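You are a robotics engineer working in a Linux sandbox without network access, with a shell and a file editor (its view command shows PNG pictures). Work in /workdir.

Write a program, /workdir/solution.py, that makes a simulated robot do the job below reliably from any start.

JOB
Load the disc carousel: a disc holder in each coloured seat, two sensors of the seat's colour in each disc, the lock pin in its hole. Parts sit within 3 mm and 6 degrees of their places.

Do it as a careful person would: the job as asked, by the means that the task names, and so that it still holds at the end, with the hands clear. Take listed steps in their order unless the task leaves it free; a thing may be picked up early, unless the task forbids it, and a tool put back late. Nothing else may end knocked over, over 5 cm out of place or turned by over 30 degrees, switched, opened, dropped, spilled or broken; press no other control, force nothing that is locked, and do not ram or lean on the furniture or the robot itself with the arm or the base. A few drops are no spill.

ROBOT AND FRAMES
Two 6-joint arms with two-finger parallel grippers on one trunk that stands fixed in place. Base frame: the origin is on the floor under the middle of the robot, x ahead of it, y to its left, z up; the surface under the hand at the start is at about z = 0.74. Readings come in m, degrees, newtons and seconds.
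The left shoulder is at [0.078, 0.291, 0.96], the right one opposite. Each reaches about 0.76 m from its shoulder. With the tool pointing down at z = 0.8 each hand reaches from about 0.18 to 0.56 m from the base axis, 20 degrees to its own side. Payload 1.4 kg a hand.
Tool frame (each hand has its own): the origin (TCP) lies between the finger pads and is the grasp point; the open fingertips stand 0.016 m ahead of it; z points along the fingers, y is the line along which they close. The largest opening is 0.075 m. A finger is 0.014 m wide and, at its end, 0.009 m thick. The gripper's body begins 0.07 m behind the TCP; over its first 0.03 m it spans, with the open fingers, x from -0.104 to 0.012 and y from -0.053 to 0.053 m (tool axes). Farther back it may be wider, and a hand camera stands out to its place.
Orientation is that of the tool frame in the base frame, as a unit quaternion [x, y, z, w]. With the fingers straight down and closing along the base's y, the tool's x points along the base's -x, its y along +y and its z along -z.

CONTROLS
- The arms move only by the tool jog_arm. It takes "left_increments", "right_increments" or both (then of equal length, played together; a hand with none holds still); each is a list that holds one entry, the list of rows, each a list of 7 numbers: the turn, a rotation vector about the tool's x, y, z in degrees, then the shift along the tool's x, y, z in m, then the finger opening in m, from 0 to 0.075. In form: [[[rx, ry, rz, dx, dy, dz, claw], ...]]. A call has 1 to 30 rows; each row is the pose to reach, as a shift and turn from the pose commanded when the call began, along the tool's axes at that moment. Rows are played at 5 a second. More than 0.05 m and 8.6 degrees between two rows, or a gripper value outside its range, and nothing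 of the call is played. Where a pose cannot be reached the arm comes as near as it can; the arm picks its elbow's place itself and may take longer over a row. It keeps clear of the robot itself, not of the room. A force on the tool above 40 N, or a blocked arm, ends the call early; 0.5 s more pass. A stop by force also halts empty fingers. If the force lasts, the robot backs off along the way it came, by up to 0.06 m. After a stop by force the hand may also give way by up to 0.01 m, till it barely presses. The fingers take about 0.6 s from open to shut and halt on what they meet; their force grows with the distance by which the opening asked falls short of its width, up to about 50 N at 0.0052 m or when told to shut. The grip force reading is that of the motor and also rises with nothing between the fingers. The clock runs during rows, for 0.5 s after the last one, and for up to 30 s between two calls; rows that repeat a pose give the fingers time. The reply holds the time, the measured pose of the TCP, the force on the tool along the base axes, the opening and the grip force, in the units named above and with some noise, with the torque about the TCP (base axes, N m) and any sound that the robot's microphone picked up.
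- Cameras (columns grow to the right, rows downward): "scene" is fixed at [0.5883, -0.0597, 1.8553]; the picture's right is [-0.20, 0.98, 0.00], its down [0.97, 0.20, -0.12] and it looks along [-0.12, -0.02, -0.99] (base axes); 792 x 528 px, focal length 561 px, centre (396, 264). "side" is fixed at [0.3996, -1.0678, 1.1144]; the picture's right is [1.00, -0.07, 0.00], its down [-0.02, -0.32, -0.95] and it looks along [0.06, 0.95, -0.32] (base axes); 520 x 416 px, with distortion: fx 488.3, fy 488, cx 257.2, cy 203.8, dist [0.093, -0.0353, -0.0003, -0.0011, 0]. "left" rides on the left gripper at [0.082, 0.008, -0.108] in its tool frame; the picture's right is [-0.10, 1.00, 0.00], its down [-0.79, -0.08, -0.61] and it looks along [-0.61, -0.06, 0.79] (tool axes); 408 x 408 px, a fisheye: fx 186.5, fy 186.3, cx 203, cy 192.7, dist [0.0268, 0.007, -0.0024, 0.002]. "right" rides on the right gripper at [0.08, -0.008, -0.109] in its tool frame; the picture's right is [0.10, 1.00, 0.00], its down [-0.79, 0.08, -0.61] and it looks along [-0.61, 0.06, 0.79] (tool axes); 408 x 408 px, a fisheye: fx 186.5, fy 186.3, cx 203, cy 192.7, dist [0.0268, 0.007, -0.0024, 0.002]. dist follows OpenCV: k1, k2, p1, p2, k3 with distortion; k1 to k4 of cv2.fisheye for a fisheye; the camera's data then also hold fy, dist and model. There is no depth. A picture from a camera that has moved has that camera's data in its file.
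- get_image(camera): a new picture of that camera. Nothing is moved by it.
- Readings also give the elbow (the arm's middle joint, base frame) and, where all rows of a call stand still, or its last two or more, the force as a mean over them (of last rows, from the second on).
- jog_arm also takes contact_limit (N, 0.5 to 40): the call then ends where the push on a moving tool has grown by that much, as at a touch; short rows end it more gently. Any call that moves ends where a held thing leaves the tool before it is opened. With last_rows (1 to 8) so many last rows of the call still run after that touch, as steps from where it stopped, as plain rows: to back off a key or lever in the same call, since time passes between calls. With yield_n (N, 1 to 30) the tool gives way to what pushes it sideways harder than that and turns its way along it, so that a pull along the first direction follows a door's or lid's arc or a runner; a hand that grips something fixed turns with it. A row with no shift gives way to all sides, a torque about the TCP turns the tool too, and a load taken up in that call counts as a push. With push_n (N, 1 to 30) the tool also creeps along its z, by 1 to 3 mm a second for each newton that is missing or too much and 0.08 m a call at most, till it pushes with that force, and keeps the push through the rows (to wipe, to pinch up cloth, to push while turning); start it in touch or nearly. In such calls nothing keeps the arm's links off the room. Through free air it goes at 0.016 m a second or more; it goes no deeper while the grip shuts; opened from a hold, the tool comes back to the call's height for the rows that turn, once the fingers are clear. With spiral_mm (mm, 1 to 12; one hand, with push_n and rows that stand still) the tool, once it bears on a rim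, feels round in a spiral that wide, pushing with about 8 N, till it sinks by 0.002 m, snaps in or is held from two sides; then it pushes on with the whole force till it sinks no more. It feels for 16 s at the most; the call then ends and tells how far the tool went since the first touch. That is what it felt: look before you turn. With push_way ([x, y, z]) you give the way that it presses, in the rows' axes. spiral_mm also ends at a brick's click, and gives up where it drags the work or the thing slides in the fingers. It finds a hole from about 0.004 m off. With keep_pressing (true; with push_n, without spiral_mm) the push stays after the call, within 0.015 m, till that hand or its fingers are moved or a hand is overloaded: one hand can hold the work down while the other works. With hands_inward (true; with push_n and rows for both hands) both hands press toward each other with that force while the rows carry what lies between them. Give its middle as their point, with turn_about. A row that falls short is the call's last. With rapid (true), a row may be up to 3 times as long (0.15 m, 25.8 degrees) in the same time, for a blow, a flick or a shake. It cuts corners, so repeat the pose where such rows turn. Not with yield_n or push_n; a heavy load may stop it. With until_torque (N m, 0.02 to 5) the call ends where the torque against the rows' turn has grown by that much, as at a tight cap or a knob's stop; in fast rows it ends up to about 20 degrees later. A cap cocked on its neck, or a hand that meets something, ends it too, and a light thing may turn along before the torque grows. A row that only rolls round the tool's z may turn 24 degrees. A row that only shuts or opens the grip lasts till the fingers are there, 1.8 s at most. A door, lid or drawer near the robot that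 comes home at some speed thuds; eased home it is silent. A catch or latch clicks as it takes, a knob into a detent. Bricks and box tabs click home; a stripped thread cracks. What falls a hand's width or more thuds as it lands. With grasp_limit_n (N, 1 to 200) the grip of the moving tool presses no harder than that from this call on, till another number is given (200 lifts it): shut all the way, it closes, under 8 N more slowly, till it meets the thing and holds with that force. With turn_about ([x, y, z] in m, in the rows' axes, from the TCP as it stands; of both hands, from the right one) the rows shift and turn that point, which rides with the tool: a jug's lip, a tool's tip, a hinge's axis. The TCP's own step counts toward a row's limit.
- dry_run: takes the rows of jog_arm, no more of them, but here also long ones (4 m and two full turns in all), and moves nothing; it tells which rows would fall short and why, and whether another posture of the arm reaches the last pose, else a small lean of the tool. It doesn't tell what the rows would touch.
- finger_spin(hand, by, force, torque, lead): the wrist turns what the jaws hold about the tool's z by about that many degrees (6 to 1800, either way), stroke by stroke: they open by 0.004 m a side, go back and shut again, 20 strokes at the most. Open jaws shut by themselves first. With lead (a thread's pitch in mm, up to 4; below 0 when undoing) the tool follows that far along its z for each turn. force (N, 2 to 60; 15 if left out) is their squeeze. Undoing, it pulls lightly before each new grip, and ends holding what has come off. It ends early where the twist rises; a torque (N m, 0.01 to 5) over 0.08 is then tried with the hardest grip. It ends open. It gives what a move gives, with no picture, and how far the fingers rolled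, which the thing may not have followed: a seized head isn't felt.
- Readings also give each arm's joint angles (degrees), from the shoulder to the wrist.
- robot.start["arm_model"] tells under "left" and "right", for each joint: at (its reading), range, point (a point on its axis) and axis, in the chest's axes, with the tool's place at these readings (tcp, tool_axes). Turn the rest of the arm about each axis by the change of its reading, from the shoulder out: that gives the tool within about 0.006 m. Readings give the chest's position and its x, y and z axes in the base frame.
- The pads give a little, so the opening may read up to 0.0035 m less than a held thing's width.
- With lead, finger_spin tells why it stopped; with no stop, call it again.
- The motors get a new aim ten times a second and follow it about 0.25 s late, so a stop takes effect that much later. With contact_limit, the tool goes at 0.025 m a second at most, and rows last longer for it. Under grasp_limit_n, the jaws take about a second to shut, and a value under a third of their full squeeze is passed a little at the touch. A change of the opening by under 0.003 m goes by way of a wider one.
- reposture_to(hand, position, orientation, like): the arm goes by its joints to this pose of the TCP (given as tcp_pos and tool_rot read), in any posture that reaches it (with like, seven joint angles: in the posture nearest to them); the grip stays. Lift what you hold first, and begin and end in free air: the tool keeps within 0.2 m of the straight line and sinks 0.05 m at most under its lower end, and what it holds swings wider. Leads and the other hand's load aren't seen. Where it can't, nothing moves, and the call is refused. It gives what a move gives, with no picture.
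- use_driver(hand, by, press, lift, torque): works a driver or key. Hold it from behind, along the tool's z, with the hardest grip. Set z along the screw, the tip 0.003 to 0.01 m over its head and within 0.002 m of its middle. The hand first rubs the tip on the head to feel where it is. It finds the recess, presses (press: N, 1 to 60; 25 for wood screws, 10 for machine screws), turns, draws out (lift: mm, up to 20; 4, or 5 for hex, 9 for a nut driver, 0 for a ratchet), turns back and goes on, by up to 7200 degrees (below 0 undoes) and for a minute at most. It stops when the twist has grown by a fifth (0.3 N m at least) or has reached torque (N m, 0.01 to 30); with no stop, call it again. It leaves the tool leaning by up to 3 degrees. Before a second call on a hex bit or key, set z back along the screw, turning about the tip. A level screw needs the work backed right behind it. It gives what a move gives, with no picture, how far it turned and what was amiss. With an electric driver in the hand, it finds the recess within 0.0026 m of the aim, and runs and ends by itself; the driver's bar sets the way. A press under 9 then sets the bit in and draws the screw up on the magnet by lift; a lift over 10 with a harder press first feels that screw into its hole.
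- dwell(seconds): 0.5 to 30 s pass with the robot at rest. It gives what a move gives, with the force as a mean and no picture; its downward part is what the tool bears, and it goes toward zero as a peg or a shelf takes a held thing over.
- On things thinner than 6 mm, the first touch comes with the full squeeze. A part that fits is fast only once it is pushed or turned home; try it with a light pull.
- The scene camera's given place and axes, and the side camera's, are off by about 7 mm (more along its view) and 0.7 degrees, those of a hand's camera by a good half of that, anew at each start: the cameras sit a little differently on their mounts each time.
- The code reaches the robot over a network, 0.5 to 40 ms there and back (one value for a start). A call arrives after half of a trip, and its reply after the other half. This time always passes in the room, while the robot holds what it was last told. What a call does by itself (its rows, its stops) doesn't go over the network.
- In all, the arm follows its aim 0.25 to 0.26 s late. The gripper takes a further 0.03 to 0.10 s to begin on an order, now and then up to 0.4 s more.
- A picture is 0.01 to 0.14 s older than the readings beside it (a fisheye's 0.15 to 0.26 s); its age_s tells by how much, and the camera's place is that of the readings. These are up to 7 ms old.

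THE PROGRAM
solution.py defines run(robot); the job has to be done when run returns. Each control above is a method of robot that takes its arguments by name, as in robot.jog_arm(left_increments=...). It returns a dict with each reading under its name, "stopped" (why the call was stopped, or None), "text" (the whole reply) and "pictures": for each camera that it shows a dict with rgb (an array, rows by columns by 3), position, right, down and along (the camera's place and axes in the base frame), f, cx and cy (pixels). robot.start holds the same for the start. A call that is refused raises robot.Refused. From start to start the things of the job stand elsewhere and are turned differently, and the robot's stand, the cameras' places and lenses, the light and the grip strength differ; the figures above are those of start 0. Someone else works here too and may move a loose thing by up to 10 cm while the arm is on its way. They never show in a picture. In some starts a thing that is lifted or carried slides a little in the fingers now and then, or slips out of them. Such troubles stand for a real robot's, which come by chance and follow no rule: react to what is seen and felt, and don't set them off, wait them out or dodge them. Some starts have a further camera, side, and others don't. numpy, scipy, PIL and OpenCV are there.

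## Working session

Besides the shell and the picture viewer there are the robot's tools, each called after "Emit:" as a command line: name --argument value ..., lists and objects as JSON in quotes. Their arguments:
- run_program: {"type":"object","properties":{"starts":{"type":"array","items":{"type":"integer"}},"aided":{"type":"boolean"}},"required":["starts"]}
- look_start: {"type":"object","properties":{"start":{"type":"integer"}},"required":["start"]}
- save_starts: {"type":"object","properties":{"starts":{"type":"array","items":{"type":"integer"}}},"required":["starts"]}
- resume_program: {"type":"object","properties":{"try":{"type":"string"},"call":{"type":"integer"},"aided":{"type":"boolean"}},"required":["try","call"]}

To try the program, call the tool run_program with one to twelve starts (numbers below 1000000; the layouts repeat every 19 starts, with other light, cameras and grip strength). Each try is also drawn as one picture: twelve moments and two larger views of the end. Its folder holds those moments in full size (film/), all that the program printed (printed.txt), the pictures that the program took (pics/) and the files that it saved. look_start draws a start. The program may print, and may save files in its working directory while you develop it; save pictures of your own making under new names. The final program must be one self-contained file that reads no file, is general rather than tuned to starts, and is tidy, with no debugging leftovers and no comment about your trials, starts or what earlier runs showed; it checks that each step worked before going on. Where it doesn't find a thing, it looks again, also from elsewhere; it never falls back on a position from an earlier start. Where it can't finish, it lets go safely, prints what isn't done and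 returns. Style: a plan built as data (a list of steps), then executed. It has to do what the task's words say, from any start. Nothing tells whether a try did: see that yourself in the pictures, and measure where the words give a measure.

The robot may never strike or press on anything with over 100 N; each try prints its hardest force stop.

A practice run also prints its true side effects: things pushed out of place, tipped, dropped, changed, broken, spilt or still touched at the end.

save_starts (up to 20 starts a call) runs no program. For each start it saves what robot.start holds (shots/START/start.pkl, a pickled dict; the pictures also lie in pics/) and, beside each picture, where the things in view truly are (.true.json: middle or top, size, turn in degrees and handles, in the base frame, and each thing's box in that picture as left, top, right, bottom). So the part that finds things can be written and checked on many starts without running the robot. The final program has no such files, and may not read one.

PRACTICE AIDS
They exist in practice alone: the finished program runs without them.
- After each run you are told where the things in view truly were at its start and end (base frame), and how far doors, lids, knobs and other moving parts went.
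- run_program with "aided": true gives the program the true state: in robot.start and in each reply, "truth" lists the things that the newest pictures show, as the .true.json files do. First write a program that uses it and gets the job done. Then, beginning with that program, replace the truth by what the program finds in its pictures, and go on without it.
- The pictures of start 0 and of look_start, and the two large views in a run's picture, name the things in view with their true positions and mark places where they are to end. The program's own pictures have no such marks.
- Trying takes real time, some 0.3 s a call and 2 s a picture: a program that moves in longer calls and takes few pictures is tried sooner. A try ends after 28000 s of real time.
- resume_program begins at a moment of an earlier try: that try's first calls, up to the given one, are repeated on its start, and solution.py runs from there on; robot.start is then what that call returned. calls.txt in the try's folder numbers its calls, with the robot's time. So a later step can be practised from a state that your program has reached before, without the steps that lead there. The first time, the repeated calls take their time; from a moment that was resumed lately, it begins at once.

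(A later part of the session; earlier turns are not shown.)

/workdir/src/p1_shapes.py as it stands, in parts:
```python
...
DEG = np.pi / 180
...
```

```bash
cd /workdir; cat src/p3_arm.py
```

```text
# ---------------------------------------------------------------- arms

class Chain:
    """One arm's six joints in the base frame, as its motors read them."""

    JOINTS = [0, 1, 3, 4, 5, 6]
    UPRIGHT = np.array([0, 0, 90, 90, 90, 0]) * DEG

    def __init__(self, start, side):
        model = start["arm_model"][side]
        chest = pose(np.array(start["chest axes"]).T, start["chest position"])
        self.limits = np.radians(model["range"])[self.JOINTS]
        self.first = self.zero = np.radians(model["at"])[self.JOINTS]
        self.points = moved(chest, np.array(model["point"])[self.JOINTS])
        self.axes = unit(np.array(model["axis"])[self.JOINTS]) @ chest[:3, :3].T
        self.tool = chest @ pose(Rotation.from_matrix(np.array(model["tool_axes"]).T).as_matrix(), model["tcp"])
        self.tool, self.points, self.axes = self.links(self.UPRIGHT)
        self.zero = self.UPRIGHT
        self.signs = np.sign(self.axes[range(6), [2, 1, 1, 1, 0, 2]])

    def links(self, joints):
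        """The tool's frame, and each joint's point and axis."""
        frame, points, axes = pose(position=0 * joints[..., :3]), [], []
        for k, (point, axis) in enumerate(zip(self.points, self.axes)):
            points.append(frame[..., :3, :3] @ point + frame[..., :3, 3])
            axes.append(frame[..., :3, :3] @ axis)
            rotation = turn(axis, joints[..., k] - self.zero[k])
            frame = frame @ pose(rotation, point - rotation @ point)
        return frame @ self.tool, np.stack(points, -2), np.stack(axes, -2)

    def forward(self, joints):
        return self.links(joints)[0]

    def solve(self, tool):
        """The joints for tool frames, and how far they stay from a limit or a straight elbow."""
        def planar(vector):
            return vector[..., 0] - 1j * vector[..., 2]

        points = self.points
        rotation = tool[..., :3, :3] @ self.tool[:3, :3].T
        wrist_at_zero = np.r_[points[5, :2], points[4, 2]]
        wrist = tool[..., :3, 3] - rotation @ (self.tool[:3, 3] - wrist_at_zero) - points[0]
        swing = np.arctan2(wrist[..., 1], wrist[..., 0])
        rest = turn(Z, -swing) @ rotation
        pitch = np.arctan2(rest[..., 0, 2], rest[..., 2, 2])
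        lean = -np.arcsin(np.clip(rest[..., 1, 2], -1, 1))
        roll = np.arctan2(rest[..., 1, 0], rest[..., 1, 1])
        span = (np.hypot(wrist[..., 0], wrist[..., 1]) - 1j * wrist[..., 2] - planar(points[1] - points[0])
                - planar(wrist_at_zero - points[3]) * np.exp(1j * pitch))
        upper, fore = planar(points[2] - points[1]), planar(points[3] - points[2])
        bend = np.arccos(np.clip((abs(span) ** 2 - abs(upper) ** 2 - abs(fore) ** 2) / (2 * abs(upper * fore)), -1, 1))
        elbow = bend - np.angle(fore / upper)
        shoulder = np.angle(span / (upper + fore * np.exp(1j * elbow)))
        joints = self.UPRIGHT + self.signs * np.stack([swing, shoulder, elbow, pitch - shoulder - elbow, lean, roll], -1)
        room = np.minimum(joints - self.limits[:, 0], self.limits[:, 1] - joints).min(-1)
        return joints, np.minimum(room, (bend - 12 * DEG) / 2)

    def weight(self, joints):
        """The torque of the arm's own weight on each joint, roughly."""
        tool, points, axes = self.links(joints)
        centres = [(points[..., k, :] + points[..., k + 1, :]) / 2 for k in (1, 2, 3)]
        centres += [points[..., 5, :], tool[..., :3, :3] @ (-0.044, 0, -0.09) + tool[..., :3, 3]]
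        torques = np.zeros(joints.shape)
        for link, (centre, mass) in enumerate(zip(centres, (1.2, 1.0, 0.45, 0.4, 0.6)), 1):
            levers = np.cross(centre[..., None, :] - points, -9.81 * mass * Z)
            torques += (axes * levers).sum(-1) * (np.arange(6) <= link)
        return torques


class Calibration:
    """Where an arm's camera truly is for given readings, learnt from views of the seats."""

    # Six numbers each: base, joint offsets, sag per N m, play by weight, play by motion, camera.
    MEAN = np.array([[0, 0, 0, 0, 0, 0], [0, 0, 0, 0, 0, 0], [0, 0.05, 0.07, 0.4, 0.65, 0],
                     [0, 0, 0, 0.15, 0.05, 0], [0.14, 0.07, 0.03, 0.03, 0.08, 0.04], [0, 0, 0, 0, 0, 0]]) * DEG
    SPREAD = np.array([[25 * MM, 25 * MM, 8 * MM, 0.3 * DEG, 0.3 * DEG, 2.5 * DEG],
                       np.array([0, 2, 2, 2, 2, 2]) * DEG, np.array([0, 0.05, 0.08, 0.25, 0.4, 0]) * DEG,
                       np.array([0, 0, 0, 0.15, 0.1, 0]) * DEG, np.full(6, 0.05 * DEG),
                       [5 * MM, 5 * MM, 5 * MM, 0.8 * DEG, 0.8 * DEG, 0.8 * DEG]])
    SCATTER = np.array([0.35 * MM] * 3 + [0.07 * DEG] * 3)

    def __init__(self, chain, mount, carousel):
        self.chain, self.mount, self.carousel = chain, mount, carousel
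        self.state, self.covariance, self.views = np.zeros(36), np.eye(36), []

    def terms(self, state):
        return np.moveaxis(self.MEAN + self.SPREAD * state.reshape(state.shape[:-1] + (6, 6)), -2, 0)

    @property
    def play(self):
        return np.maximum(self.terms(self.state)[4], 0.01 * DEG)

    def ends(self, terms):
        """The base frame in the carousel's, and the camera's frame in the tool's."""
        shoulder = pose(position=self.chain.points[0])
        return inverse(self.carousel) @ shoulder @ nudge(terms[0]) @ inverse(shoulder), self.mount @ nudge(terms[5])

    def droop(self, joints, terms):
        weight = self.chain.weight(joints)
        return terms[1] + terms[2] * weight + terms[3] * np.tanh(weight / 0.1)

    def camera(self, joints, slack, state=None):
        terms = self.terms(self.state if state is None else state)
        base, eye = self.ends(terms)
        return base @ self.chain.forward(joints + self.droop(joints, terms) - terms[4] * slack) @ eye

    def joints(self, cameras):
        """The readings for camera frames, with the play in the middle, and their margins."""
        terms = self.terms(self.state)
        base, eye = self.ends(terms)
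        true = self.chain.solve(inverse(base) @ cameras @ inverse(eye))[0]
        joints = true - self.droop(true - terms[1], terms)
        room = np.minimum(joints - self.chain.limits[:, 0], self.chain.limits[:, 1] - joints).min(-1)
        return joints, np.minimum(room, (np.minimum(true[..., 2], joints[..., 2]) - 12 * DEG) / 2)

    def misses(self, joints, slack, cameras):
        """How far the model is from camera frames, and the slopes of that."""
        states = self.state + np.vstack([np.zeros(36), 1e-4 * np.eye(36)])
        misses = steps_of(inverse(cameras) @ self.camera(joints, slack, states[:, None]))
        return misses[0], np.moveaxis(misses[1:] - misses[0], 0, -1) / 1e-4

    def spread(self, joints, slack):
        """The square root of the camera frame's covariance."""
        slopes = self.misses(joints[None], slack[None], self.camera(joints, slack)[None])[1][0]
        return np.linalg.cholesky(slopes @ self.covariance @ slopes.T + np.diag((1.5 * self.SCATTER) ** 2))

    def learn(self, joints, slack, camera, information):
        noise = np.linalg.inv(information + np.eye(6)) + np.diag(self.SCATTER ** 2)
        self.views.append((joints, slack, camera, np.linalg.inv(np.linalg.cholesky(noise))))
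        joints, slack, cameras, whiten = map(np.array, zip(*self.views))
        for _ in range(3):
            misses, slopes = self.misses(joints, slack, cameras)
            misses, slopes = (whiten @ misses[..., None])[..., 0], whiten @ slopes
            trust = np.ones(len(misses))
            if len(misses) > 6:
                trust = (1 + (misses ** 2).sum(1) / 25) ** -0.5
            misses, slopes = (misses * trust[:, None]).ravel(), (slopes * trust[:, None, None]).reshape(-1, 36)
            self.covariance = np.linalg.inv(slopes.T @ slopes + np.eye(36))
            self.state = self.state - self.covariance @ (slopes.T @ misses + self.state)


CRUISE = 0.165


class Arm:
    """One arm with its gripper and camera. Its tool frames are true ones, in the carousel's frame."""

    # A joint trails its command by up to FRICTION; on turning back that changes by STICK per step.
    FRICTION = np.array([0.27, 0.75, 0.6, 0.4, 0.38, 0.42]) * DEG
    STICK = np.array([1.2, 4.0, 3.0, 2.5, 2.0, 3.0])

    def __init__(self, robot, side, carousel):
        self.robot, self.side = robot, side
        self.outward = 1 if side == "left" else -1
        self.chain = Chain(robot.start, side)
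        self.joints = self.command = self.chain.first
        self.slack = np.zeros(6)
        self.opening, self.width = WIDEST, robot.start[side + "_width"]
        self.mount = inverse(self.chain.forward(self.joints)) @ camera_pose(robot.start["pictures"][side])
        self.model = Calibration(self.chain, self.mount, carousel)
        self.trim = np.eye(4)
        self.parked = False

    @property
    def tool(self):
        return self.trim @ self.model.camera(self.joints, self.slack) @ inverse(self.mount)

    @property
    def shoulder(self):
        return moved(inverse(self.model.carousel), self.chain.points[:1])[0]

    def reach(self, tools):
        """The joints for tool frames, and their margins."""
        return self.model.joints(inverse(self.trim) @ tools @ self.mount)

    def solids(self):
        """The whole arm, generously, as convex solids."""
        tool, points, _ = self.chain.links(self.joints)
        cube = box_points((-65,) * 3, (65,) * 3, (2, 2, 2))
        links = [np.vstack([points[a] + cube, points[b] + cube]) for a, b in ((0, 2), (2, 3), (3, 5))]
        hand = moved(tool, box_points((-130, -80, -150), (130, 80, 40), (2, 2, 2)))
        return [moved(inverse(self.model.carousel), solid) for solid in links + [hand]]

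    def note(self, joints):
        self.slack = np.clip(self.slack + (joints - self.joints) / self.model.play, -1, 1)
        self.joints = joints

    def read(self, reply):
        """Take the joints from a reply: its angles, refined by its finer reading of the tool."""
        joints = np.radians(reply[self.side + "_joint angles"])[Chain.JOINTS]
        told = pose(Rotation.from_quat(reply[self.side + "_tool_rot"]).as_matrix(), reply[self.side + "_tcp_pos"])
        misses = steps_of(inverse(told) @ self.chain.forward(joints + np.vstack([np.zeros(6), 1e-6 * np.eye(6)])))
        misses = misses / np.array([0.06 * MM] * 3 + [0.05 * DEG] * 3)
        slopes = (misses[1:] - misses[0]) / 1e-6
        self.note(joints - np.linalg.solve(slopes @ slopes.T + np.eye(6) / (0.04 * DEG) ** 2, slopes @ misses[0]))
        self.width = reply[self.side + "_width"]

    def send(self, commands, **options):
        """Play joint commands, a row each, with more rows between those that lie far apart."""
        rows = []
        for start, end in zip([self.command, *commands], commands):
            for count in range(1, 200):
                frames = self.chain.forward(np.linspace(start, end, count + 1))
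                steps = steps_of(inverse(frames[:-1]) @ frames[1:])
                if max(np.linalg.norm(steps[:, :3], axis=1).max() / 0.045,
                       np.linalg.norm(steps[:, 3:], axis=1).max() / (8.2 * DEG)) < 1:
                    break
            rows.extend(np.linspace(start, end, count + 1)[1:])
        for first in range(0, len(rows), 30):
            batch = np.array(rows[first:first + 30])
            steps = steps_of(inverse(self.chain.forward(self.command)) @ self.chain.forward(batch))
            table = np.c_[steps[:, 3:] / DEG, steps[:, :3], np.full(len(batch), self.opening)]
            reply = self.robot.jog_arm(**{self.side + "_increments": [table.tolist()]}, **options)
            self.command = batch[-1]
            self.read(reply)
            if reply["stopped"]:
                self.command = self.joints
                raise Trouble(f"the {self.side} arm was stopped: {reply['stopped']}")
        return reply

    def follow(self, path, hold=0, learnt=False):
        """Move along joint waypoints, leading each joint by its play and its friction."""
        play, lag = self.model.play, self.command - self.joints
        limit = np.maximum(self.FRICTION, np.abs(lag)) if learnt else self.FRICTION
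        joints, slack, commands = self.joints, self.slack, []
        for goal in path:
            travel = goal - (joints - play * slack)
            slack = np.clip(slack + np.sign(travel) * np.maximum(np.abs(travel) / (0.02 * DEG) - 1, 0), -1, 1)
            step = goal + play * slack - joints
            lag = np.clip(lag + self.STICK * step, np.where(step < 0, -limit, np.minimum(lag, -limit)),
                          np.where(step > 0, limit, np.maximum(lag, limit)))
            joints = joints + step
            commands.append(joints + lag)
        return self.send(commands + commands[-1:] * hold)

    def line(self, goal, step=10 * MM, hold=0, start=None):
        """Move the tool straight to a frame, by about one step a row."""
        start = self.tool if start is None else start
        change = steps_of(inverse(start) @ goal)
        count = max(1, round(np.linalg.norm(change[:3]) / step))
        path, margins = self.reach(start @ nudge(np.arange(1, count + 1)[:, None] / count * change))
        if margins.min() < -3 * DEG:
            raise Trouble(f"the {self.side} arm can't reach")
        return self.follow(path, hold)

    def within_reach(self, tool, pull=0.0):
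        """The frame itself or, tilted or drawn towards the shoulder, the nearest that can be reached."""
        outward = unit((tool[:3, 3] - self.shoulder) * (1, 1, 0))
        tilts, pulls = [grid.ravel() for grid in np.meshgrid(np.arange(-24, 31) * DEG, np.linspace(0, pull, 21))]
        frames = pose(turn(np.cross(outward, Z), tilts) @ tool[:3, :3], tool[:3, 3] - pulls[:, None] * outward)
        lack = np.maximum(2 * DEG - self.reach(frames)[1], 0)
        return frames[np.argmin(np.abs(tilts) + 5 * pulls + 20 * lack)]

    def travel(self, goal, hold=1):
        """Rise, swing over everything and come down to a frame."""
        def upright(frame):
            rise = max(CRUISE - frame[2, 3], 0)
            heights = np.linspace(0, rise, 1 + int(np.ceil(rise / (25 * MM))))[1:]
            return [frame] + [self.within_reach(lifted(frame, height), height / 4) for height in heights]

        up, down = self.reach(np.array(upright(self.tool)))[0], self.reach(np.array(upright(goal)))[0]
        count = int(np.abs(down[-1] - up[-1]).max() / (20 * DEG)) + 2
        over = []
        for joints in np.linspace(up[-1], down[-1], count + 1)[1:-1]:
            frame = self.model.camera(joints, np.zeros(6)) @ inverse(self.mount)
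            over.append(self.reach(self.within_reach(lifted(frame, max(CRUISE - frame[2, 3], 0)), 0.05))[0])
        self.parked = False
        self.follow([*up[1:], up[-1], *over, down[-1], *down[::-1]], hold)

    def station(self, position, turned=0.0, tilt=0.0):
        """A frame to look or wait from, near a position, turned from the shoulder's bearing."""
        offset = (position - self.shoulder)[:2]
        bearing, distance = np.arctan2(offset[1], offset[0]), np.linalg.norm(offset)
        place = self.shoulder[:2] + offset * np.clip(distance, 0.28, 0.58) / distance
        return self.within_reach(pose(pointing(bearing + turned, tilt), (*place, position[2])), 0.15)

    def park(self):
        if not self.parked:
            aside = self.model.carousel[:3, :3].T @ (0.12, 0.26 * self.outward, 0)
            self.travel(self.station(self.shoulder * (1, 1, 0) + aside + 0.23 * Z), hold=0)
            self.parked = True

    def miss(self, goal, point=PAD):
        """How far a point of the tool is from where it is at a frame."""
        return (moved(self.tool, point[None]) - moved(goal, point[None]))[0]

    def settle(self, goal, tolerance, point=PAD, rounds=8):
        """Correct the tool until a point of it is within a tolerance of its goal."""
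        for _ in range(rounds):
            askew = np.linalg.norm(steps_of(inverse(goal) @ self.tool)[3:])
            if np.linalg.norm(self.miss(goal, point) * (1, 1, 0.5)) < tolerance and askew < tolerance / 0.04:
                return True
            self.follow([self.reach(goal)[0]], learnt=True)
        return False

    def grip(self, opening, **options):
        self.opening = float(np.clip(opening, 0, WIDEST))
        return self.send([self.command], **options)

    def look(self, standing_on_plate=(), held=None):
        """Take a picture, and fit the camera's frame to the seats that show in it."""
        picture = self.robot.get_image(camera=self.side)["pictures"][self.side]
        self.note(self.chain.solve(camera_pose(picture) @ inverse(self.model.mount))[0])
        view = View(picture, self.model.camera(self.joints, self.slack))
        spread = self.model.spread(self.joints, self.slack)
        tool = view.frame @ inverse(self.mount)
        view.hidden |= cv2.dilate(view.cover(hand_solids(tool, self.width)), np.ones((3, 3)))
        hidden = view.hidden | view.cover([solid_of(part) for part in standing_on_plate])
        if held is not None:
            hidden |= view.cover([solid_of(Part(held.colour, tool @ held.frame))])
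        guess, reaches = view.frame, (4, 3, 2, 1.5)
        if len(self.model.views) < 4:
            view.frame = guess = inverse(find_seats(view, (0, 0), (0.2, 0.2), [0.0])) @ guess
            reaches = (10, 8, 6) + reaches
        sight = (view, hidden, lambda steps: inverse(guess @ nudge(steps)), seat_edges)
        fit = fit_edges([sight], spread, reaches)
        view.located = fit.matched > 60 and fit.share > 0.5
        if view.located:
            view.frame = guess @ nudge(fit.steps)
            self.model.learn(self.joints, self.slack, view.frame, fit.information)
        else:
            view.frame = self.model.camera(self.joints, self.slack)
        self.trim = view.frame @ inverse(self.model.camera(self.joints, self.slack))
        view.width, view.fit = self.width, fit
        return view

    def find_fingers(self, views):
        """Fit the camera's place on the hand to the fingers' outline."""
        sights = [(view, np.zeros_like(view.hidden), lambda steps: inverse(self.model.mount @ nudge(steps)),
                   lambda eye, view=view: finger_edges(view.width)) for view in views]
        fit = fit_edges(sights, np.array([5 * MM] * 3 + [0.3 * DEG] * 3), (14, 10, 7, 5, 3, 2, 1.5))
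        if fit.share < 0.5:
            raise Trouble(f"the {self.side} camera doesn't show the fingers")
        self.mount = self.model.mount @ nudge(fit.steps)
        return fit
```

```bash
cd /workdir; cat src/p4_plan.py src/p5_job.py; cat dev/wrap.py dev/e5.py dev/lib.py dev/ed.py dev/build.sh dev/lay.py
```

```text
# ---------------------------------------------------------------- choosing grasps and ways

HEADINGS = np.arange(24) * 15 * DEG
TILTS = np.array([-30, -20, -10, 0, 10, 20, 30, 38]) * DEG
HOVER = 35 * MM

# The tool's frame in the part's, the part's width there, and how little the grasp is liked.
Grasp = namedtuple("Grasp", "frame width cost")
# One carry: who takes the part, how, and to which frame.
Leg = namedtuple("Leg", "arm grasp goal cost")


def grasps_of(kind):
    grasps = []
    for heading in HEADINGS:
        across = abs(np.sin(heading))
        centre, width, cost = kind.grip_height * Z, 2 * kind.head.half[0], 0.0
        if kind is DISC_KIND and across > 0.999:
            centre, width = centre - (DISC.half[0] - DISC.flat) / 2 * X, DISC.half[0] + DISC.flat
        elif kind is SENSOR_KIND and across < 0.001:
            width, cost = 2 * kind.head.half[1], 0.5
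        elif across < 0.999 and (kind is SENSOR_KIND or kind is DISC_KIND and across > 0.72):
            continue
        for tilt in TILTS:
            axes = pointing(heading, tilt)
            awkward = (tilt / (30 * DEG)) ** 2 * (1 if tilt > 0 else 2)
            grasps.append(Grasp(pose(axes, centre - axes @ PAD), width, cost + awkward))
    return grasps


def twins(kind, frame):
    """The frames in which a part looks the same as in the given one."""
    yaws = {DISC_KIND: HEADINGS[:1], SENSOR_KIND: HEADINGS[::12], PIN_KIND: HEADINGS}[kind]
    return frame @ pose(turn(Z, yaws))


class Room:
    """What the hands have to keep clear of, besides the parts."""

    def __init__(self, carousel, backdrop):
        self.backdrop = backdrop
        self.fixed = STATION + [Obstacle(Section(150, 380), inverse(carousel) @ standing(0.01, 0, TABLE_HEIGHT), 0.135)]

    def clearance(self, points, parts):
        """The least distance of each set of points from anything."""
        x, y, z = np.moveaxis(points, -1, 0)
        card = 0.87 * (np.interp(y, *self.backdrop, left=9, right=9) - x + np.minimum(z, 0.3) / 1.8)
        least = np.minimum(z + 6 * MM, card).min(-1)
        low, high = points.min(-2), points.max(-2)
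        for section, frame, top in self.fixed + [part.obstacle for part in parts]:
            beyond = np.maximum(low - frame[:3, 3], frame[:3, 3] - high)[:, :2].max(1)
            near = (beyond < np.linalg.norm(section.half) + 0.02) & (low[:, 2] < top + 0.02)
            if near.any():
                aside, above = section.gap(moved(inverse(frame), points[near])), z[near] - top
                gaps = np.where((aside > 0) & (above > 0), np.hypot(aside, above), np.maximum(aside, above))
                least[near] = np.minimum(least[near], gaps.min(-1))
        return least

    def costs(self, arm, frames, grasps, spare, parts):
        """For each frame of a part and each grasp: the cost of the arm being there."""
        tools = frames[:, None] @ np.array([grasp.frame for grasp in grasps])
        margins = np.minimum(arm.reach(tools)[1], arm.reach(lifted(tools, HOVER))[1])
        widths = np.array([grasp.width for grasp in grasps])
        costs = np.full(margins.shape, np.inf)
        for width in set(widths):
            chosen = (margins > 2 * DEG) & (widths == width)
            if chosen.any():
                gaps = self.clearance(moved(tools[chosen], hand_points(min(width + spare, WIDEST))), parts)
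                cramped = 2 * np.maximum(1 - gaps / (12 * MM), 0) ** 2
                strained = 2 * np.maximum(1 - margins[chosen] / (12 * DEG), 0) ** 2
                costs[chosen] = np.where(gaps > 1.5 * MM, cramped + strained, np.inf)
        return costs

    def spots(self, arms, part, others):
        """Free places on the table where a part may be set down on its way."""
        grid = box_points((-165, -300, 0), (240, 300, 0), (28, 41, 1))
        room = self.clearance(grid[:, None] + 8 * MM * Z, others + [Part("black", standing(9, 9))])
        gaps = np.min([o.section.gap(moved(inverse(o.frame), grid))
                       for o in self.fixed + [other.obstacle for other in others]]
                      + [np.interp(grid[:, 1], *self.backdrop) - grid[:, 0]], 0) - part.kind.bulk.half.max()
        stretch = np.max([np.linalg.norm((grid - arm.shoulder)[:, :2], axis=1) for arm in arms], 0)
        merit = np.where(gaps > 10 * MM, np.minimum(gaps, 45 * MM) * 3 - np.maximum(stretch, 0.42), -np.inf)
        spots = []
        while len(spots) < 8 and np.isfinite(merit.max()):
            spots.append(grid[merit.argmax()])
            merit[np.linalg.norm(grid - spots[-1], axis=1) < 40 * MM] = -np.inf
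        return spots

    def route(self, arms, part, goal, parts):
        """The cheapest legs that take a part to its goal: one, or two by way of the table."""
        others = [other for other in parts if other is not part]
        grasps, goals = grasps_of(part.kind), twins(part.kind, goal)
        dislike = np.array([grasp.cost for grasp in grasps])
        takes = np.array([self.costs(arm, part.frame[None], grasps, TAKE_SPARE, others)[0] for arm in arms]) + dislike
        puts = np.array([self.costs(arm, goals, grasps, PUT_SPARE, others) for arm in arms])
        direct = takes[:, None] + puts
        a, g, k = np.unravel_index(direct.argmin(), direct.shape)
        routes = [[Leg(arms[a], grasps[k], goals[g], direct[a, g, k])]]
        if direct.min() > DETOUR and np.isfinite(takes.min()) and np.isfinite(puts.min()):
            yaws = {DISC_KIND: HEADINGS, SENSOR_KIND: HEADINGS[:12], PIN_KIND: HEADINGS[:1]}[part.kind]
            useful = [arm for arm, take, put in zip(arms, takes, puts) if min(take.min(), put.min()) < np.inf]
            for spot in self.spots(useful, part, others):
                frames = pose(turn(Z, HEADINGS), spot)
                there = np.array([self.costs(arm, frames, grasps, TAKE_SPARE, others) for arm in arms])
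                first = takes[:, None] + there
                second = (puts.min(1) + dislike)[:, None] + there
                y = (first.min((0, 2)) + second.min((0, 2))).argmin()
                a, k = np.unravel_index(first[:, y].argmin(), takes.shape)
                b, m = np.unravel_index(second[:, y].argmin(), takes.shape)
                routes.append([Leg(arms[a], grasps[k], frames[y], first[a, y, k] + DETOUR),
                               Leg(arms[b], grasps[m], goals[puts[b, :, m].argmin()], second[b, y, m])])
        return min(routes, key=cost_of)


def cost_of(route):
    return sum(leg.cost for leg in route)


TAKE_SPARE, PUT_SPARE, DETOUR = 14 * MM, 7 * MM, 2.0


# ---------------------------------------------------------------- the job

# Places to look from: x, y towards the arm's own side, z; turn to that side, tilt; opening.
SURVEY = [((-0.10, 0.08, 0.21), 0, 0, 75), ((-0.09, -0.04, 0.17), 65, 5, 75), ((0.0, 0.0, 0.17), 0, 30, 45),
          ((0.0, 0.10, 0.17), -70, 5, 15), ((0.10, 0.22, 0.17), -85, 15, 75),
          ((-0.06, 0.38, 0.19), -95, 0, 75), ((-0.08, 0.36, 0.21), 0, 0, 75)]
TABLE_AREA = ((-0.21, -0.62), (0.30, 0.62))


class Job:
    def __init__(self, robot):
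        self.robot, self.parts = robot, []
        view, self.carousel = locate_carousel(robot.start["pictures"]["scene"])
        self.scene_frame = view.frame
        self.arms = [Arm(robot, side, self.carousel) for side in ("left", "right")]

    def scene_view(self):
        view = View(self.robot.get_image(camera="scene")["pictures"]["scene"], self.scene_frame)
        view.hidden |= view.cover([solid for arm in self.arms for solid in arm.solids()])
        return view

    def survey(self):
        for arm in self.arms:
            arm.park()
        scene = self.scene_view()
        self.room = Room(self.carousel, find_backdrop(scene))
        self.views = [scene]
        for arm in self.arms:
            views = []
            for (x, y, z), turned, tilt, opening in SURVEY:
                arm.opening = opening * MM
                arm.travel(arm.station(np.array([x, y * arm.outward, z]), turned * arm.outward * DEG, tilt * DEG))
                views.append(arm.look())
            arm.find_fingers(views)
            arm.park()
            self.views += views


import pickle, time, traceback
np.set_printoptions(precision=4,suppress=True,linewidth=200)
LOG=[];NOTES=[]
class Logged:
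    def __init__(s,robot): s.r=robot;s.start=robot.start;s.Refused=robot.Refused
    def __getattr__(s,name):
        def call(**kw):
            t=time.time();r=getattr(s.r,name)(**kw);LOG.append((name,kw,r,time.time()-t));return r
        return call
_send=Arm.send
def send(s,commands,**kw):
    q0,c0=s.joints,s.command
    try: return _send(s,commands,**kw)
    finally: NOTES.append(('send',len(LOG),s.side,dict(q0=q0,c0=c0,cmds=np.array(commands),q=s.joints,slack=s.slack,tool=s.tool,opening=s.opening,width=s.width)))
Arm.send=send
_look=Arm.look
def look(s,*a,**kw):
    before=s.model.camera(s.joints,s.slack)
    v=_look(s,*a,**kw)
    NOTES.append(('look',len(LOG),s.side,dict(frame=v.frame,located=v.located,fit=tuple(v.fit),q=s.joints,slack=s.slack,width=s.width,mount=s.mount,state=s.model.state,before=before,hidden=np.packbits(v.hidden))))
    return v
Arm.look=look
def logged(body):
    def run(robot):
        LOG.append(('start',{},robot.start,0));t=time.time()
        try: body(Logged(robot))
        except Exception: print(traceback.format_exc(limit=-4))
        finally:
            pickle.dump((LOG,NOTES),open('log.pkl','wb'));print('real',round(time.time()-t),'in calls',round(sum(l[3] for l in LOG)),'calls',len(LOG))
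    return run
@logged
def run(robot):
    job=Job(robot);job.survey()
    for k,i,sd,d in NOTES:
        if k=='look':
            e=steps_of(inverse(d['before'])@d['frame']);print(sd[0],d['located'],d['fit'][2],round(d['fit'][3],2),(e[:3]*1000).round(1),(e[3:]/DEG).round(2))
    for a in job.arms:
        t=a.model.terms(a.model.state);print((t[0,:3]*1000).round(1),(t[0,3:]/DEG).round(2),(t[1:5]/DEG).round(2).tolist(),'eye',(t[5,:3]*1000).round(1),(t[5,3:]/DEG).round(2),'fing',(steps_of(inverse(a.model.mount)@a.mount)*([1000]*3+[57.3]*3)).round(2))
    for a in job.arms:
        for (x,y,z),tn,tl in (((-0.08,0.03,0.09),0,10),((0.0,0.10,0.09),-60,20),((-0.06,0.2,0.10),-70,0)):
            g=a.station(np.array([x,y*a.outward,z+0.03]),tn*a.outward*DEG,tl*DEG)
            a.travel(g);a.look()
            out=[a.miss(g)]
            for _ in range(3): a.follow([a.reach(g)[0]],learnt=True);out.append(a.miss(g))
            a.look()
            for d in ((0,0,-0.015),(0.001,0.001,0),(-0.002,-0.002,0),(0,0,0.015)):
                g=pose(position=d)@g;a.line(g,0.005);out.append(a.miss(g))
                for _ in range(2): a.follow([a.reach(g)[0]],learnt=True);out.append(a.miss(g))
                a.look()
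            print(a.side[0],(np.linalg.norm(out,axis=1)*1000).round(1))
        a.park()
import glob,pickle,json,time,sys
for f in sorted(glob.glob('/workdir/src/p[0-9]*.py')): exec(compile(open(f).read(),f,'exec'))
np.set_printoptions(precision=4,suppress=True,linewidth=200)
def sv(n,im): cv2.imwrite('/workdir/tmp/'+n,np.ascontiguousarray(im[...,::-1]) if im.ndim==3 else im)
def truth(s):
    names={}
    for c in ('scene','side','left','right'):
        for t in json.load(open(f'/workdir/shots/{s}/pics/000_{c}.true.json'))['things']: names[(t['name'],tuple(t['centre']))]=t
    return [tpart(t) for t in names.values()]
def tpart(t):
    n=t['name'];col='black' if 'disc' in n else 'orange' if 'pin' in n else n.split('-')[0]
    F=standing(*t['centre'][:2],t['centre'][2]-t['size'][2]/2,t['yaw']*DEG)
    return Part(col,F)
def big(view,s=3): return cv2.resize(view.lens['rgb'],None,fx=s,fy=s,interpolation=cv2.INTER_CUBIC)
def dots(im,uv,s=3,col=(255,0,255)):
    for u in (uv+.5)*s-.5:
        if np.abs(u).max()<5000: cv2.circle(im,(int(round(u[0]*16)),int(round(u[1]*16))),12,col,-1,cv2.LINE_AA,4)
    return im
def drawpart(im,view,p,s=3,col=(255,0,255),seated=False):
    e=part_edges(p.colour,(inverse(p.frame)@view.frame)[:3,3],seated)
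    return dots(im,view.project(moved(p.frame,e[:,0])),s,col)
def sub(f,a,b,n=1):
    f='/workdir/'+(f if '/' in f else [x for x in __import__('glob').glob('src/'+f+'*.py',root_dir='/workdir')][0])
    s=open(f).read();assert s.count(a)>=1,('missing',a);assert n!=1 or s.count(a)==1,('many',a);open(f,'w').write(s.replace(a,b))
def between(f,a,b,new):
    f='/workdir/'+(f if '/' in f else [x for x in __import__('glob').glob('src/'+f+'*.py',root_dir='/workdir')][0])
    s=open(f).read();i=s.index(a);j=s.index(b,i) if b else len(s);open(f,'w').write(s[:i]+new+s[j:])
#!/bin/sh
cd /workdir; cat src/p[0-9]*.py $@ > solution.py; python3 -m py_compile solution.py && rm -rf __pycache__
from lib import *
import types
CC=pickle.load(open('tmp/car2.pkl','rb'))
def layout(s):
    st=pickle.load(open(f'shots/{s}/start.pkl','rb'))
    C,(by,bx)=CC[s];C=standing(np.round((C[0,3]-0.03)/0.05)*0.05+0.03,np.round((C[1,3]-0.03)/0.05)*0.05+0.03,0.74)
    bx=np.where(bx<0.155,0.5,bx)
    robot=types.SimpleNamespace(start=st)
    arms=[Arm(robot,sd,C) for sd in ('left','right')]
    room=Room(C,(by,bx))
    P=truth(s)
    for p in P:
        p.frame=inverse(C)@p.frame@standing(0,0,0,-90*DEG if p.colour=='black' else 90*DEG)
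        if p.colour=='black': p.frame=p.frame@standing(0.002,0)
    return C,arms,room,P
```

```bash
cd /workdir; cat runs/006_start0/printed.txt | head -60; ls runs/006_start0 runs/006_start0/pics | head -30; head -30 runs/006_start0/calls.txt
```

```text
l True 406 0.96 [ 7.3 16.4 11.7] [ 1.06 -2.49  1.81]
l True 403 0.96 [9.2 4.5 4.8] [0.1  0.47 0.4 ]
l True 441 0.98 [0.6 0.  1.7] [-0.07  0.12  0.17]
l True 328 0.93 [-1.9 -1.5 -2. ] [-0.02  0.25 -0.14]
l True 298 0.97 [ 0.9 -0.4  0.1] [-0.02  0.28  0.08]
l False 10 0.18 [ 0.2 -0.1  0.1] [0.01 0.1  0.11]
l True 379 0.94 [-2.  -2.9 -1.3] [ 0.36 -0.38 -0.14]
r True 374 0.99 [-12.2   1.6  -6.7] [-1.65 -0.06  2.81]
r True 380 1.0 [-0.2 -2.2 -0.5] [-0.06 -0.28 -0.1 ]
r True 421 1.0 [-1.4 -3.3 -1.8] [-0.11  0.14  0.04]
r True 343 0.98 [-1.3 -0.8 -1.4] [ 0.24  0.   -0.01]
r True 288 1.0 [ 1.3 -1.4 -1.1] [ 0.07 -0.02 -0.11]
r False 45 0.94 [-0.1 -0.6 -0.8] [ 0.11  0.03 -0.04]
r True 257 1.0 [-0.5  1.2  0.5] [-0.17  0.02  0.15]
[12.4 -8.3 -1.9] [ 0.12 -0.35  0.13] [[0.0, 0.97, -1.92, 2.59, -1.38, -2.44], [0.0, 0.04, 0.09, 0.27, 0.73, 0.0], [0.0, 0.0, 0.0, 0.14, 0.07, 0.0], [0.14, 0.06, 0.03, 0.0, 0.06, 0.04]] eye [-0.7  7.9  4. ] [-0.26 -0.04  0.54] fing [-1.01  6.87  6.28  0.11  0.17  0.24]
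[  3.4 -11.7   0.2] [-0.17 -0.12 -1.01] [[0.0, -0.54, 0.09, -0.85, -1.92, 1.14], [0.0, 0.05, 0.1, 0.41, 0.66, 0.0], [0.0, 0.0, 0.0, 0.17, 0.04, 0.0], [0.11, 0.06, 0.04, 0.04, 0.03, 0.03]] eye [-0.8  1.5 -5.5] [-0.37 -0.11  0.21] fing [-1.35  0.08 -2.34  0.15  0.17 -0.08]
l [ 6.5  3.2  9.8 13.   0.8  1.6  2.9  8.9 15.4 11.2  1.9  1.3  5.8  3.6 14.5  7.7]
l [1.4 2.1 1.5 2.4 2.7 3.1 3.7 1.6 0.6 1.4 8.3 2.8 4.2 2.  0.8 1.3]
l [2.6 2.5 1.8 0.7 1.5 2.6 1.4 0.9 1.3 1.2 1.8 1.3 1.3 1.3 1.3 0.7]
r [3.  2.  1.7 1.4 1.6 2.9 1.7 0.7 1.3 0.7 1.5 1.  3.  0.2 0.6 2. ]
r [1.7 3.9 1.6 1.3 1.2 2.1 1.  3.7 1.5 3.7 4.2 1.9 2.2 1.4 3.  1.3]
r [3.6 1.4 1.3 1.1 1.2 2.4 1.  1.8 1.  0.8 1.5 1.2 1.1 0.5 1.5 0.6]
real 196 in calls 189 calls 168
runs/006_start0:
calls.txt
film
film.png
log.pkl
pics
printed.txt
solution.py

runs/006_start0/pics:
000_left.json
000_left.png
000_right.json
000_right.png
000_scene.json
000_scene.png
000_side.json
000_side.png
004_scene.json
004_scene.png
007_left.json
007_left.png
009_left.json
009_left.png
012_left.json
012_left.png
014_left.json
014_left.png
017_left.json
017_left.png
1 4.2 s jog_arm
2 6.9 s jog_arm
3 6.9 s get_image
4 12.7 s jog_arm
5 12.7 s get_image
6 16.0 s jog_arm
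7 16.0 s get_image
8 19.3 s jog_arm
9 19.3 s get_image
10 22.6 s jog_arm
11 22.6 s get_image
12 24.7 s jog_arm
13 24.7 s get_image
14 27.5 s jog_arm
15 27.5 s get_image
16 31.1 s jog_arm
17 31.2 s get_image
18 34.4 s jog_arm
19 38.0 s jog_arm
20 38.0 s get_image
21 41.4 s jog_arm
22 41.4 s get_image
23 44.7 s jog_arm
24 44.7 s get_image
25 48.0 s jog_arm
26 48.0 s get_image
27 50.1 s jog_arm
28 50.1 s get_image
29 53.0 s jog_arm
30 53.0 s get_image
```

View /workdir/start0/pics/000_scene.png

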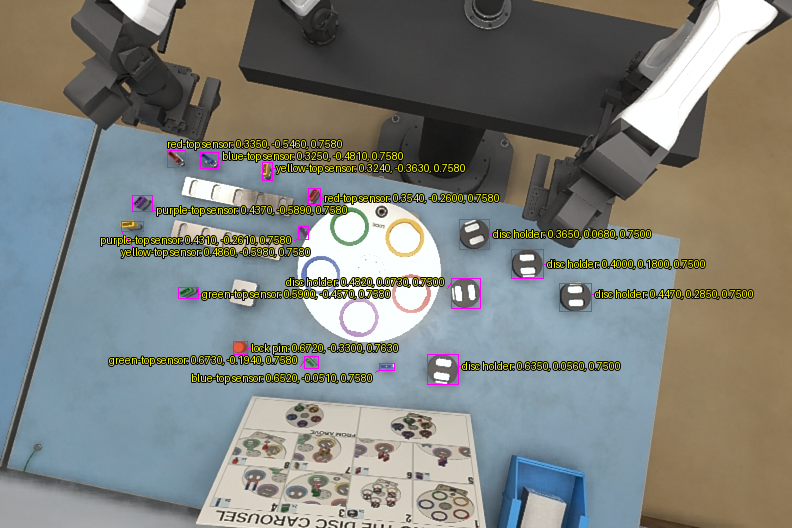

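```bash
cd /workdir; export OMP_NUM_THREADS=1 OPENBLAS_NUM_THREADS=1
cat > dev/s1.py <<'E'
from lib import *
np.set_printoptions(precision=2,suppress=True,linewidth=220,formatter={'float':lambda x:f'{x:6.2f}'})
LOG,NOTES=pickle.load(open(sys.argv[1]+'/log.pkl','rb'))
n=0
for k,i,sd,d in NOTES:
    n+=1
    if i<int(sys.argv[2]) or i>int(sys.argv[3]): continue
    if k=='send':
        print(i,sd[0],len(d['cmds']),'dc',(d['cmds'][-1]-d['c0'])/DEG,'dq',(d['q']-d['q0'])/DEG,'lag',(d['cmds'][-1]-d['q'])/DEG)
    else:
        print(i,'look',d['q']/DEG)
E
python3 dev/s1.py runs/006_start0 35 80
```

```text
35 l 12 dc [118.20  58.34 -71.65   2.68  -1.35   3.77] dq [118.26  56.87 -70.60   2.45  -1.12   3.54] lag [  0.00   0.78  -0.52   0.35   0.09   0.11]
36 look [ 50.14  68.89  23.89  74.27  90.74   3.52]
37 l 1 dc [ -0.76   0.39  -1.83   1.11   0.83  -0.89] dq [ -0.49   0.49  -1.32   0.91   0.28  -0.72] lag [ -0.26   1.21  -2.14   1.14   0.56  -0.04]
38 l 1 dc [  0.03  -1.17  -0.50   0.21   0.18   0.92] dq [ -0.11   1.20  -5.37   2.95   0.19   0.41] lag [ -0.12  -1.17   2.72  -1.60   0.55   0.47]
39 l 1 dc [  0.78  -1.44   4.93  -2.76  -0.04   0.05] dq [  0.32  -0.66   6.31  -3.62   0.21   0.30] lag [  0.34  -1.95   1.34  -0.74   0.31   0.23]
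40 look [ 49.86  69.37  24.66  73.92  91.50   3.48]
41 l 1 dc [  0.10  -2.39   7.90  -5.40  -1.04  -0.94] dq [  0.17  -3.33   8.07  -5.52  -0.69  -0.31] lag [  0.26  -0.45   0.03  -0.03  -0.13  -0.36]
42 l 1 dc [ -0.03   1.64  -1.26   0.82   0.88   0.54] dq [  0.10   0.42  -0.50   0.60   0.44   0.09] lag [  0.13   0.78  -0.74   0.19   0.30   0.09]
43 l 1 dc [ -0.78   0.03  -0.14  -0.80  -0.58   0.22] dq [ -0.33   0.17  -0.63  -0.51  -0.04   0.15] lag [ -0.32   0.63  -0.24  -0.09  -0.24   0.16]
44 look [ 49.79  66.33  32.22  68.12  91.21   3.36]
45 l 1 dc [ -0.18  -2.44   2.01   0.36  -0.35  -0.89] dq [ -0.24  -0.13   0.98   0.67  -0.27  -0.18] lag [ -0.24  -1.39   0.16  -0.05  -0.32  -0.51]
46 l 1 dc [  0.19  -0.64  -1.26  -0.82   0.53  -0.09] dq [  0.06  -0.90  -3.08   0.23   0.18  -0.31] lag [ -0.11  -1.13   1.98  -1.10   0.03  -0.29]
47 l 1 dc [  0.19   2.02   2.64  -0.70   0.00   1.02] dq [  0.11   0.50   4.80  -1.70  -0.01   0.54] lag [ -0.02   0.39  -0.19  -0.10   0.05   0.19]
48 look [ 49.69  65.74  34.96  67.30  91.17   3.40]
49 l 3 dc [  0.70   0.45  -3.31   1.93   0.26   0.38] dq [  0.60   0.71  -4.09   2.13   0.03   0.29] lag [  0.10   0.19   0.55  -0.28   0.22   0.28]
50 l 1 dc [ -0.78  -1.55   1.26  -0.82   0.18  -0.94] dq [ -0.36   0.09  -0.36   0.16   0.04  -0.41] lag [ -0.32  -1.45   2.17  -1.27   0.36  -0.25]
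51 l 1 dc [ -0.05  -0.70   1.57  -0.87   0.04   0.94] dq [ -0.04  -0.95   3.28  -1.78   0.07   0.51] lag [ -0.34  -1.20   0.45  -0.35   0.33   0.18]
52 look [ 49.85  65.54  33.95  67.68  91.32   3.80]
53 l 4 dc [  0.01   4.61 -10.91   7.35  -0.18  -0.94] dq [ -0.12   2.64 -10.65   7.14  -0.10  -0.33] lag [ -0.17   0.83   0.04  -0.01   0.24  -0.44]
54 l 1 dc [  0.78   0.08   1.26  -0.82  -0.26  -0.02] dq [  0.31   0.44   3.13  -1.38  -0.13  -0.23] lag [  0.30   0.47  -1.83   0.55   0.11  -0.22]
55 l 1 dc [  0.04  -1.63  -2.49   0.97   0.36   0.99] dq [  0.13  -1.01  -2.83   0.57   0.22   0.57] lag [  0.21  -0.16  -1.48   0.96   0.25   0.20]
56 look [ 50.20  67.06  24.74  73.41  91.42   3.82]
57 l 12 dc [-13.72  -6.94  16.13  -6.71 -18.15 -61.25] dq [-13.41  -5.04  11.57  -4.12 -17.49 -60.63] lag [ -0.12  -1.52   1.94  -1.04  -0.53  -0.45]
58 look [ 36.76  61.75  36.89  68.90  73.96 -56.86]
59 l 1 dc [  0.02  -0.50   0.86  -0.31  -0.25  -0.07] dq [  0.09  -0.06   0.42   0.12  -0.27  -0.11] lag [ -0.16  -1.69   1.80  -1.08  -0.53  -0.34]
60 l 1 dc [  0.02  -0.44   0.45  -0.44   0.16   0.78] dq [ -0.00  -0.49   0.72  -0.40   0.00   0.26] lag [ -0.14  -1.64   1.53  -1.12  -0.37   0.18]
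61 l 1 dc [  0.02   0.51  -1.33  -0.04   0.16  -0.73] dq [ -0.04  -0.27   0.55  -1.17  -0.09  -0.29] lag [ -0.08  -0.86  -0.35   0.02  -0.12  -0.26]
62 look [ 36.80  60.69  39.09  67.04  73.66 -56.99]
63 l 3 dc [ -0.31  -0.30   4.98  -3.48   0.15   0.09] dq [ -0.09  -0.09   3.89  -2.75  -0.10  -0.12] lag [ -0.30  -0.81   0.22  -0.30   0.06  -0.06]
64 l 1 dc [ -0.05  -0.06  -1.26   0.45   0.52   0.73] dq [ -0.22  -0.29  -0.41  -0.25   0.36   0.44] lag [ -0.14  -0.59  -0.63   0.41   0.23   0.22]
65 l 1 dc [  0.86   1.45  -0.03   0.38  -0.82  -0.96] dq [  0.39   0.11  -0.46   0.66  -0.23  -0.35] lag [  0.32   0.74  -0.20   0.12  -0.36  -0.39]
66 look [ 36.88  60.18  42.57  64.32  73.73 -57.04]
67 l 1 dc [ -0.05   0.38  -0.55   0.32  -0.24  -0.20] dq [  0.05   0.43  -0.47   0.50  -0.48  -0.35] lag [  0.23   0.94  -0.75   0.32  -0.17  -0.21]
68 l 1 dc [ -0.80   0.19  -0.15  -0.38   0.88   0.97] dq [ -0.28   0.23  -0.22  -0.05   0.36   0.40] lag [ -0.29   0.89  -0.68   0.00   0.36   0.36]
69 l 1 dc [ -0.08  -0.49   0.52  -0.19  -0.06  -0.72] dq [ -0.06  -0.01  -0.27   0.14   0.31  -0.09] lag [ -0.31   0.41   0.11  -0.33  -0.01  -0.26]
70 look [ 36.59  60.69  41.91  64.60  74.00 -57.06]
71 l 1 dc [  1.15  -1.23   1.80  -0.87  -0.20   1.06] dq [  0.49   0.21   1.99  -1.00  -0.11   0.67] lag [  0.34  -0.89  -0.36   0.11  -0.17   0.10]
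72 l 1 dc [  0.07  -0.45  -1.26   0.83  -0.20  -0.98] dq [  0.31  -0.46  -0.90   0.78  -0.11  -0.54] lag [  0.11  -0.89  -0.73   0.15  -0.26  -0.34]
73 l 1 dc [ -0.92   0.03  -0.13  -0.83   0.01   0.86] dq [ -0.44  -0.10  -0.58  -0.38  -0.11   0.24] lag [ -0.37  -0.75  -0.28  -0.29  -0.15   0.28]
74 look [ 36.95  60.29  42.51  63.80  73.76 -56.65]
75 l 3 dc [ -0.14   2.21  -4.49   4.71  -0.30  -0.28] dq [ -0.24   1.03  -4.37   4.02  -0.08  -0.05] lag [ -0.28   0.47  -0.49   0.59  -0.46   0.02]
76 l 1 dc [ -0.01  -1.58   0.71   0.19  -0.09  -0.53] dq [ -0.05  -0.04  -0.58   0.75  -0.06  -0.41] lag [ -0.24  -1.07   0.80   0.04  -0.50  -0.11]
77 l 1 dc [  0.45  -0.32   0.76  -1.03  -0.03   0.92] dq [  0.20  -0.39   1.13  -0.80  -0.06   0.71] lag [  0.01  -1.00   0.43  -0.19  -0.47   0.11]
78 look [ 36.85  60.73  39.07  67.40  73.62 -56.40]
79 l 11 dc [  1.40 -20.62  39.50  -6.79  18.65  -5.94] dq [  1.25 -22.29  39.25  -6.31  17.67  -5.59] lag [  0.17   0.83   0.30  -0.29   0.45  -0.24]
80 look [ 38.12  38.44  78.30  60.96  91.36 -62.06]
```

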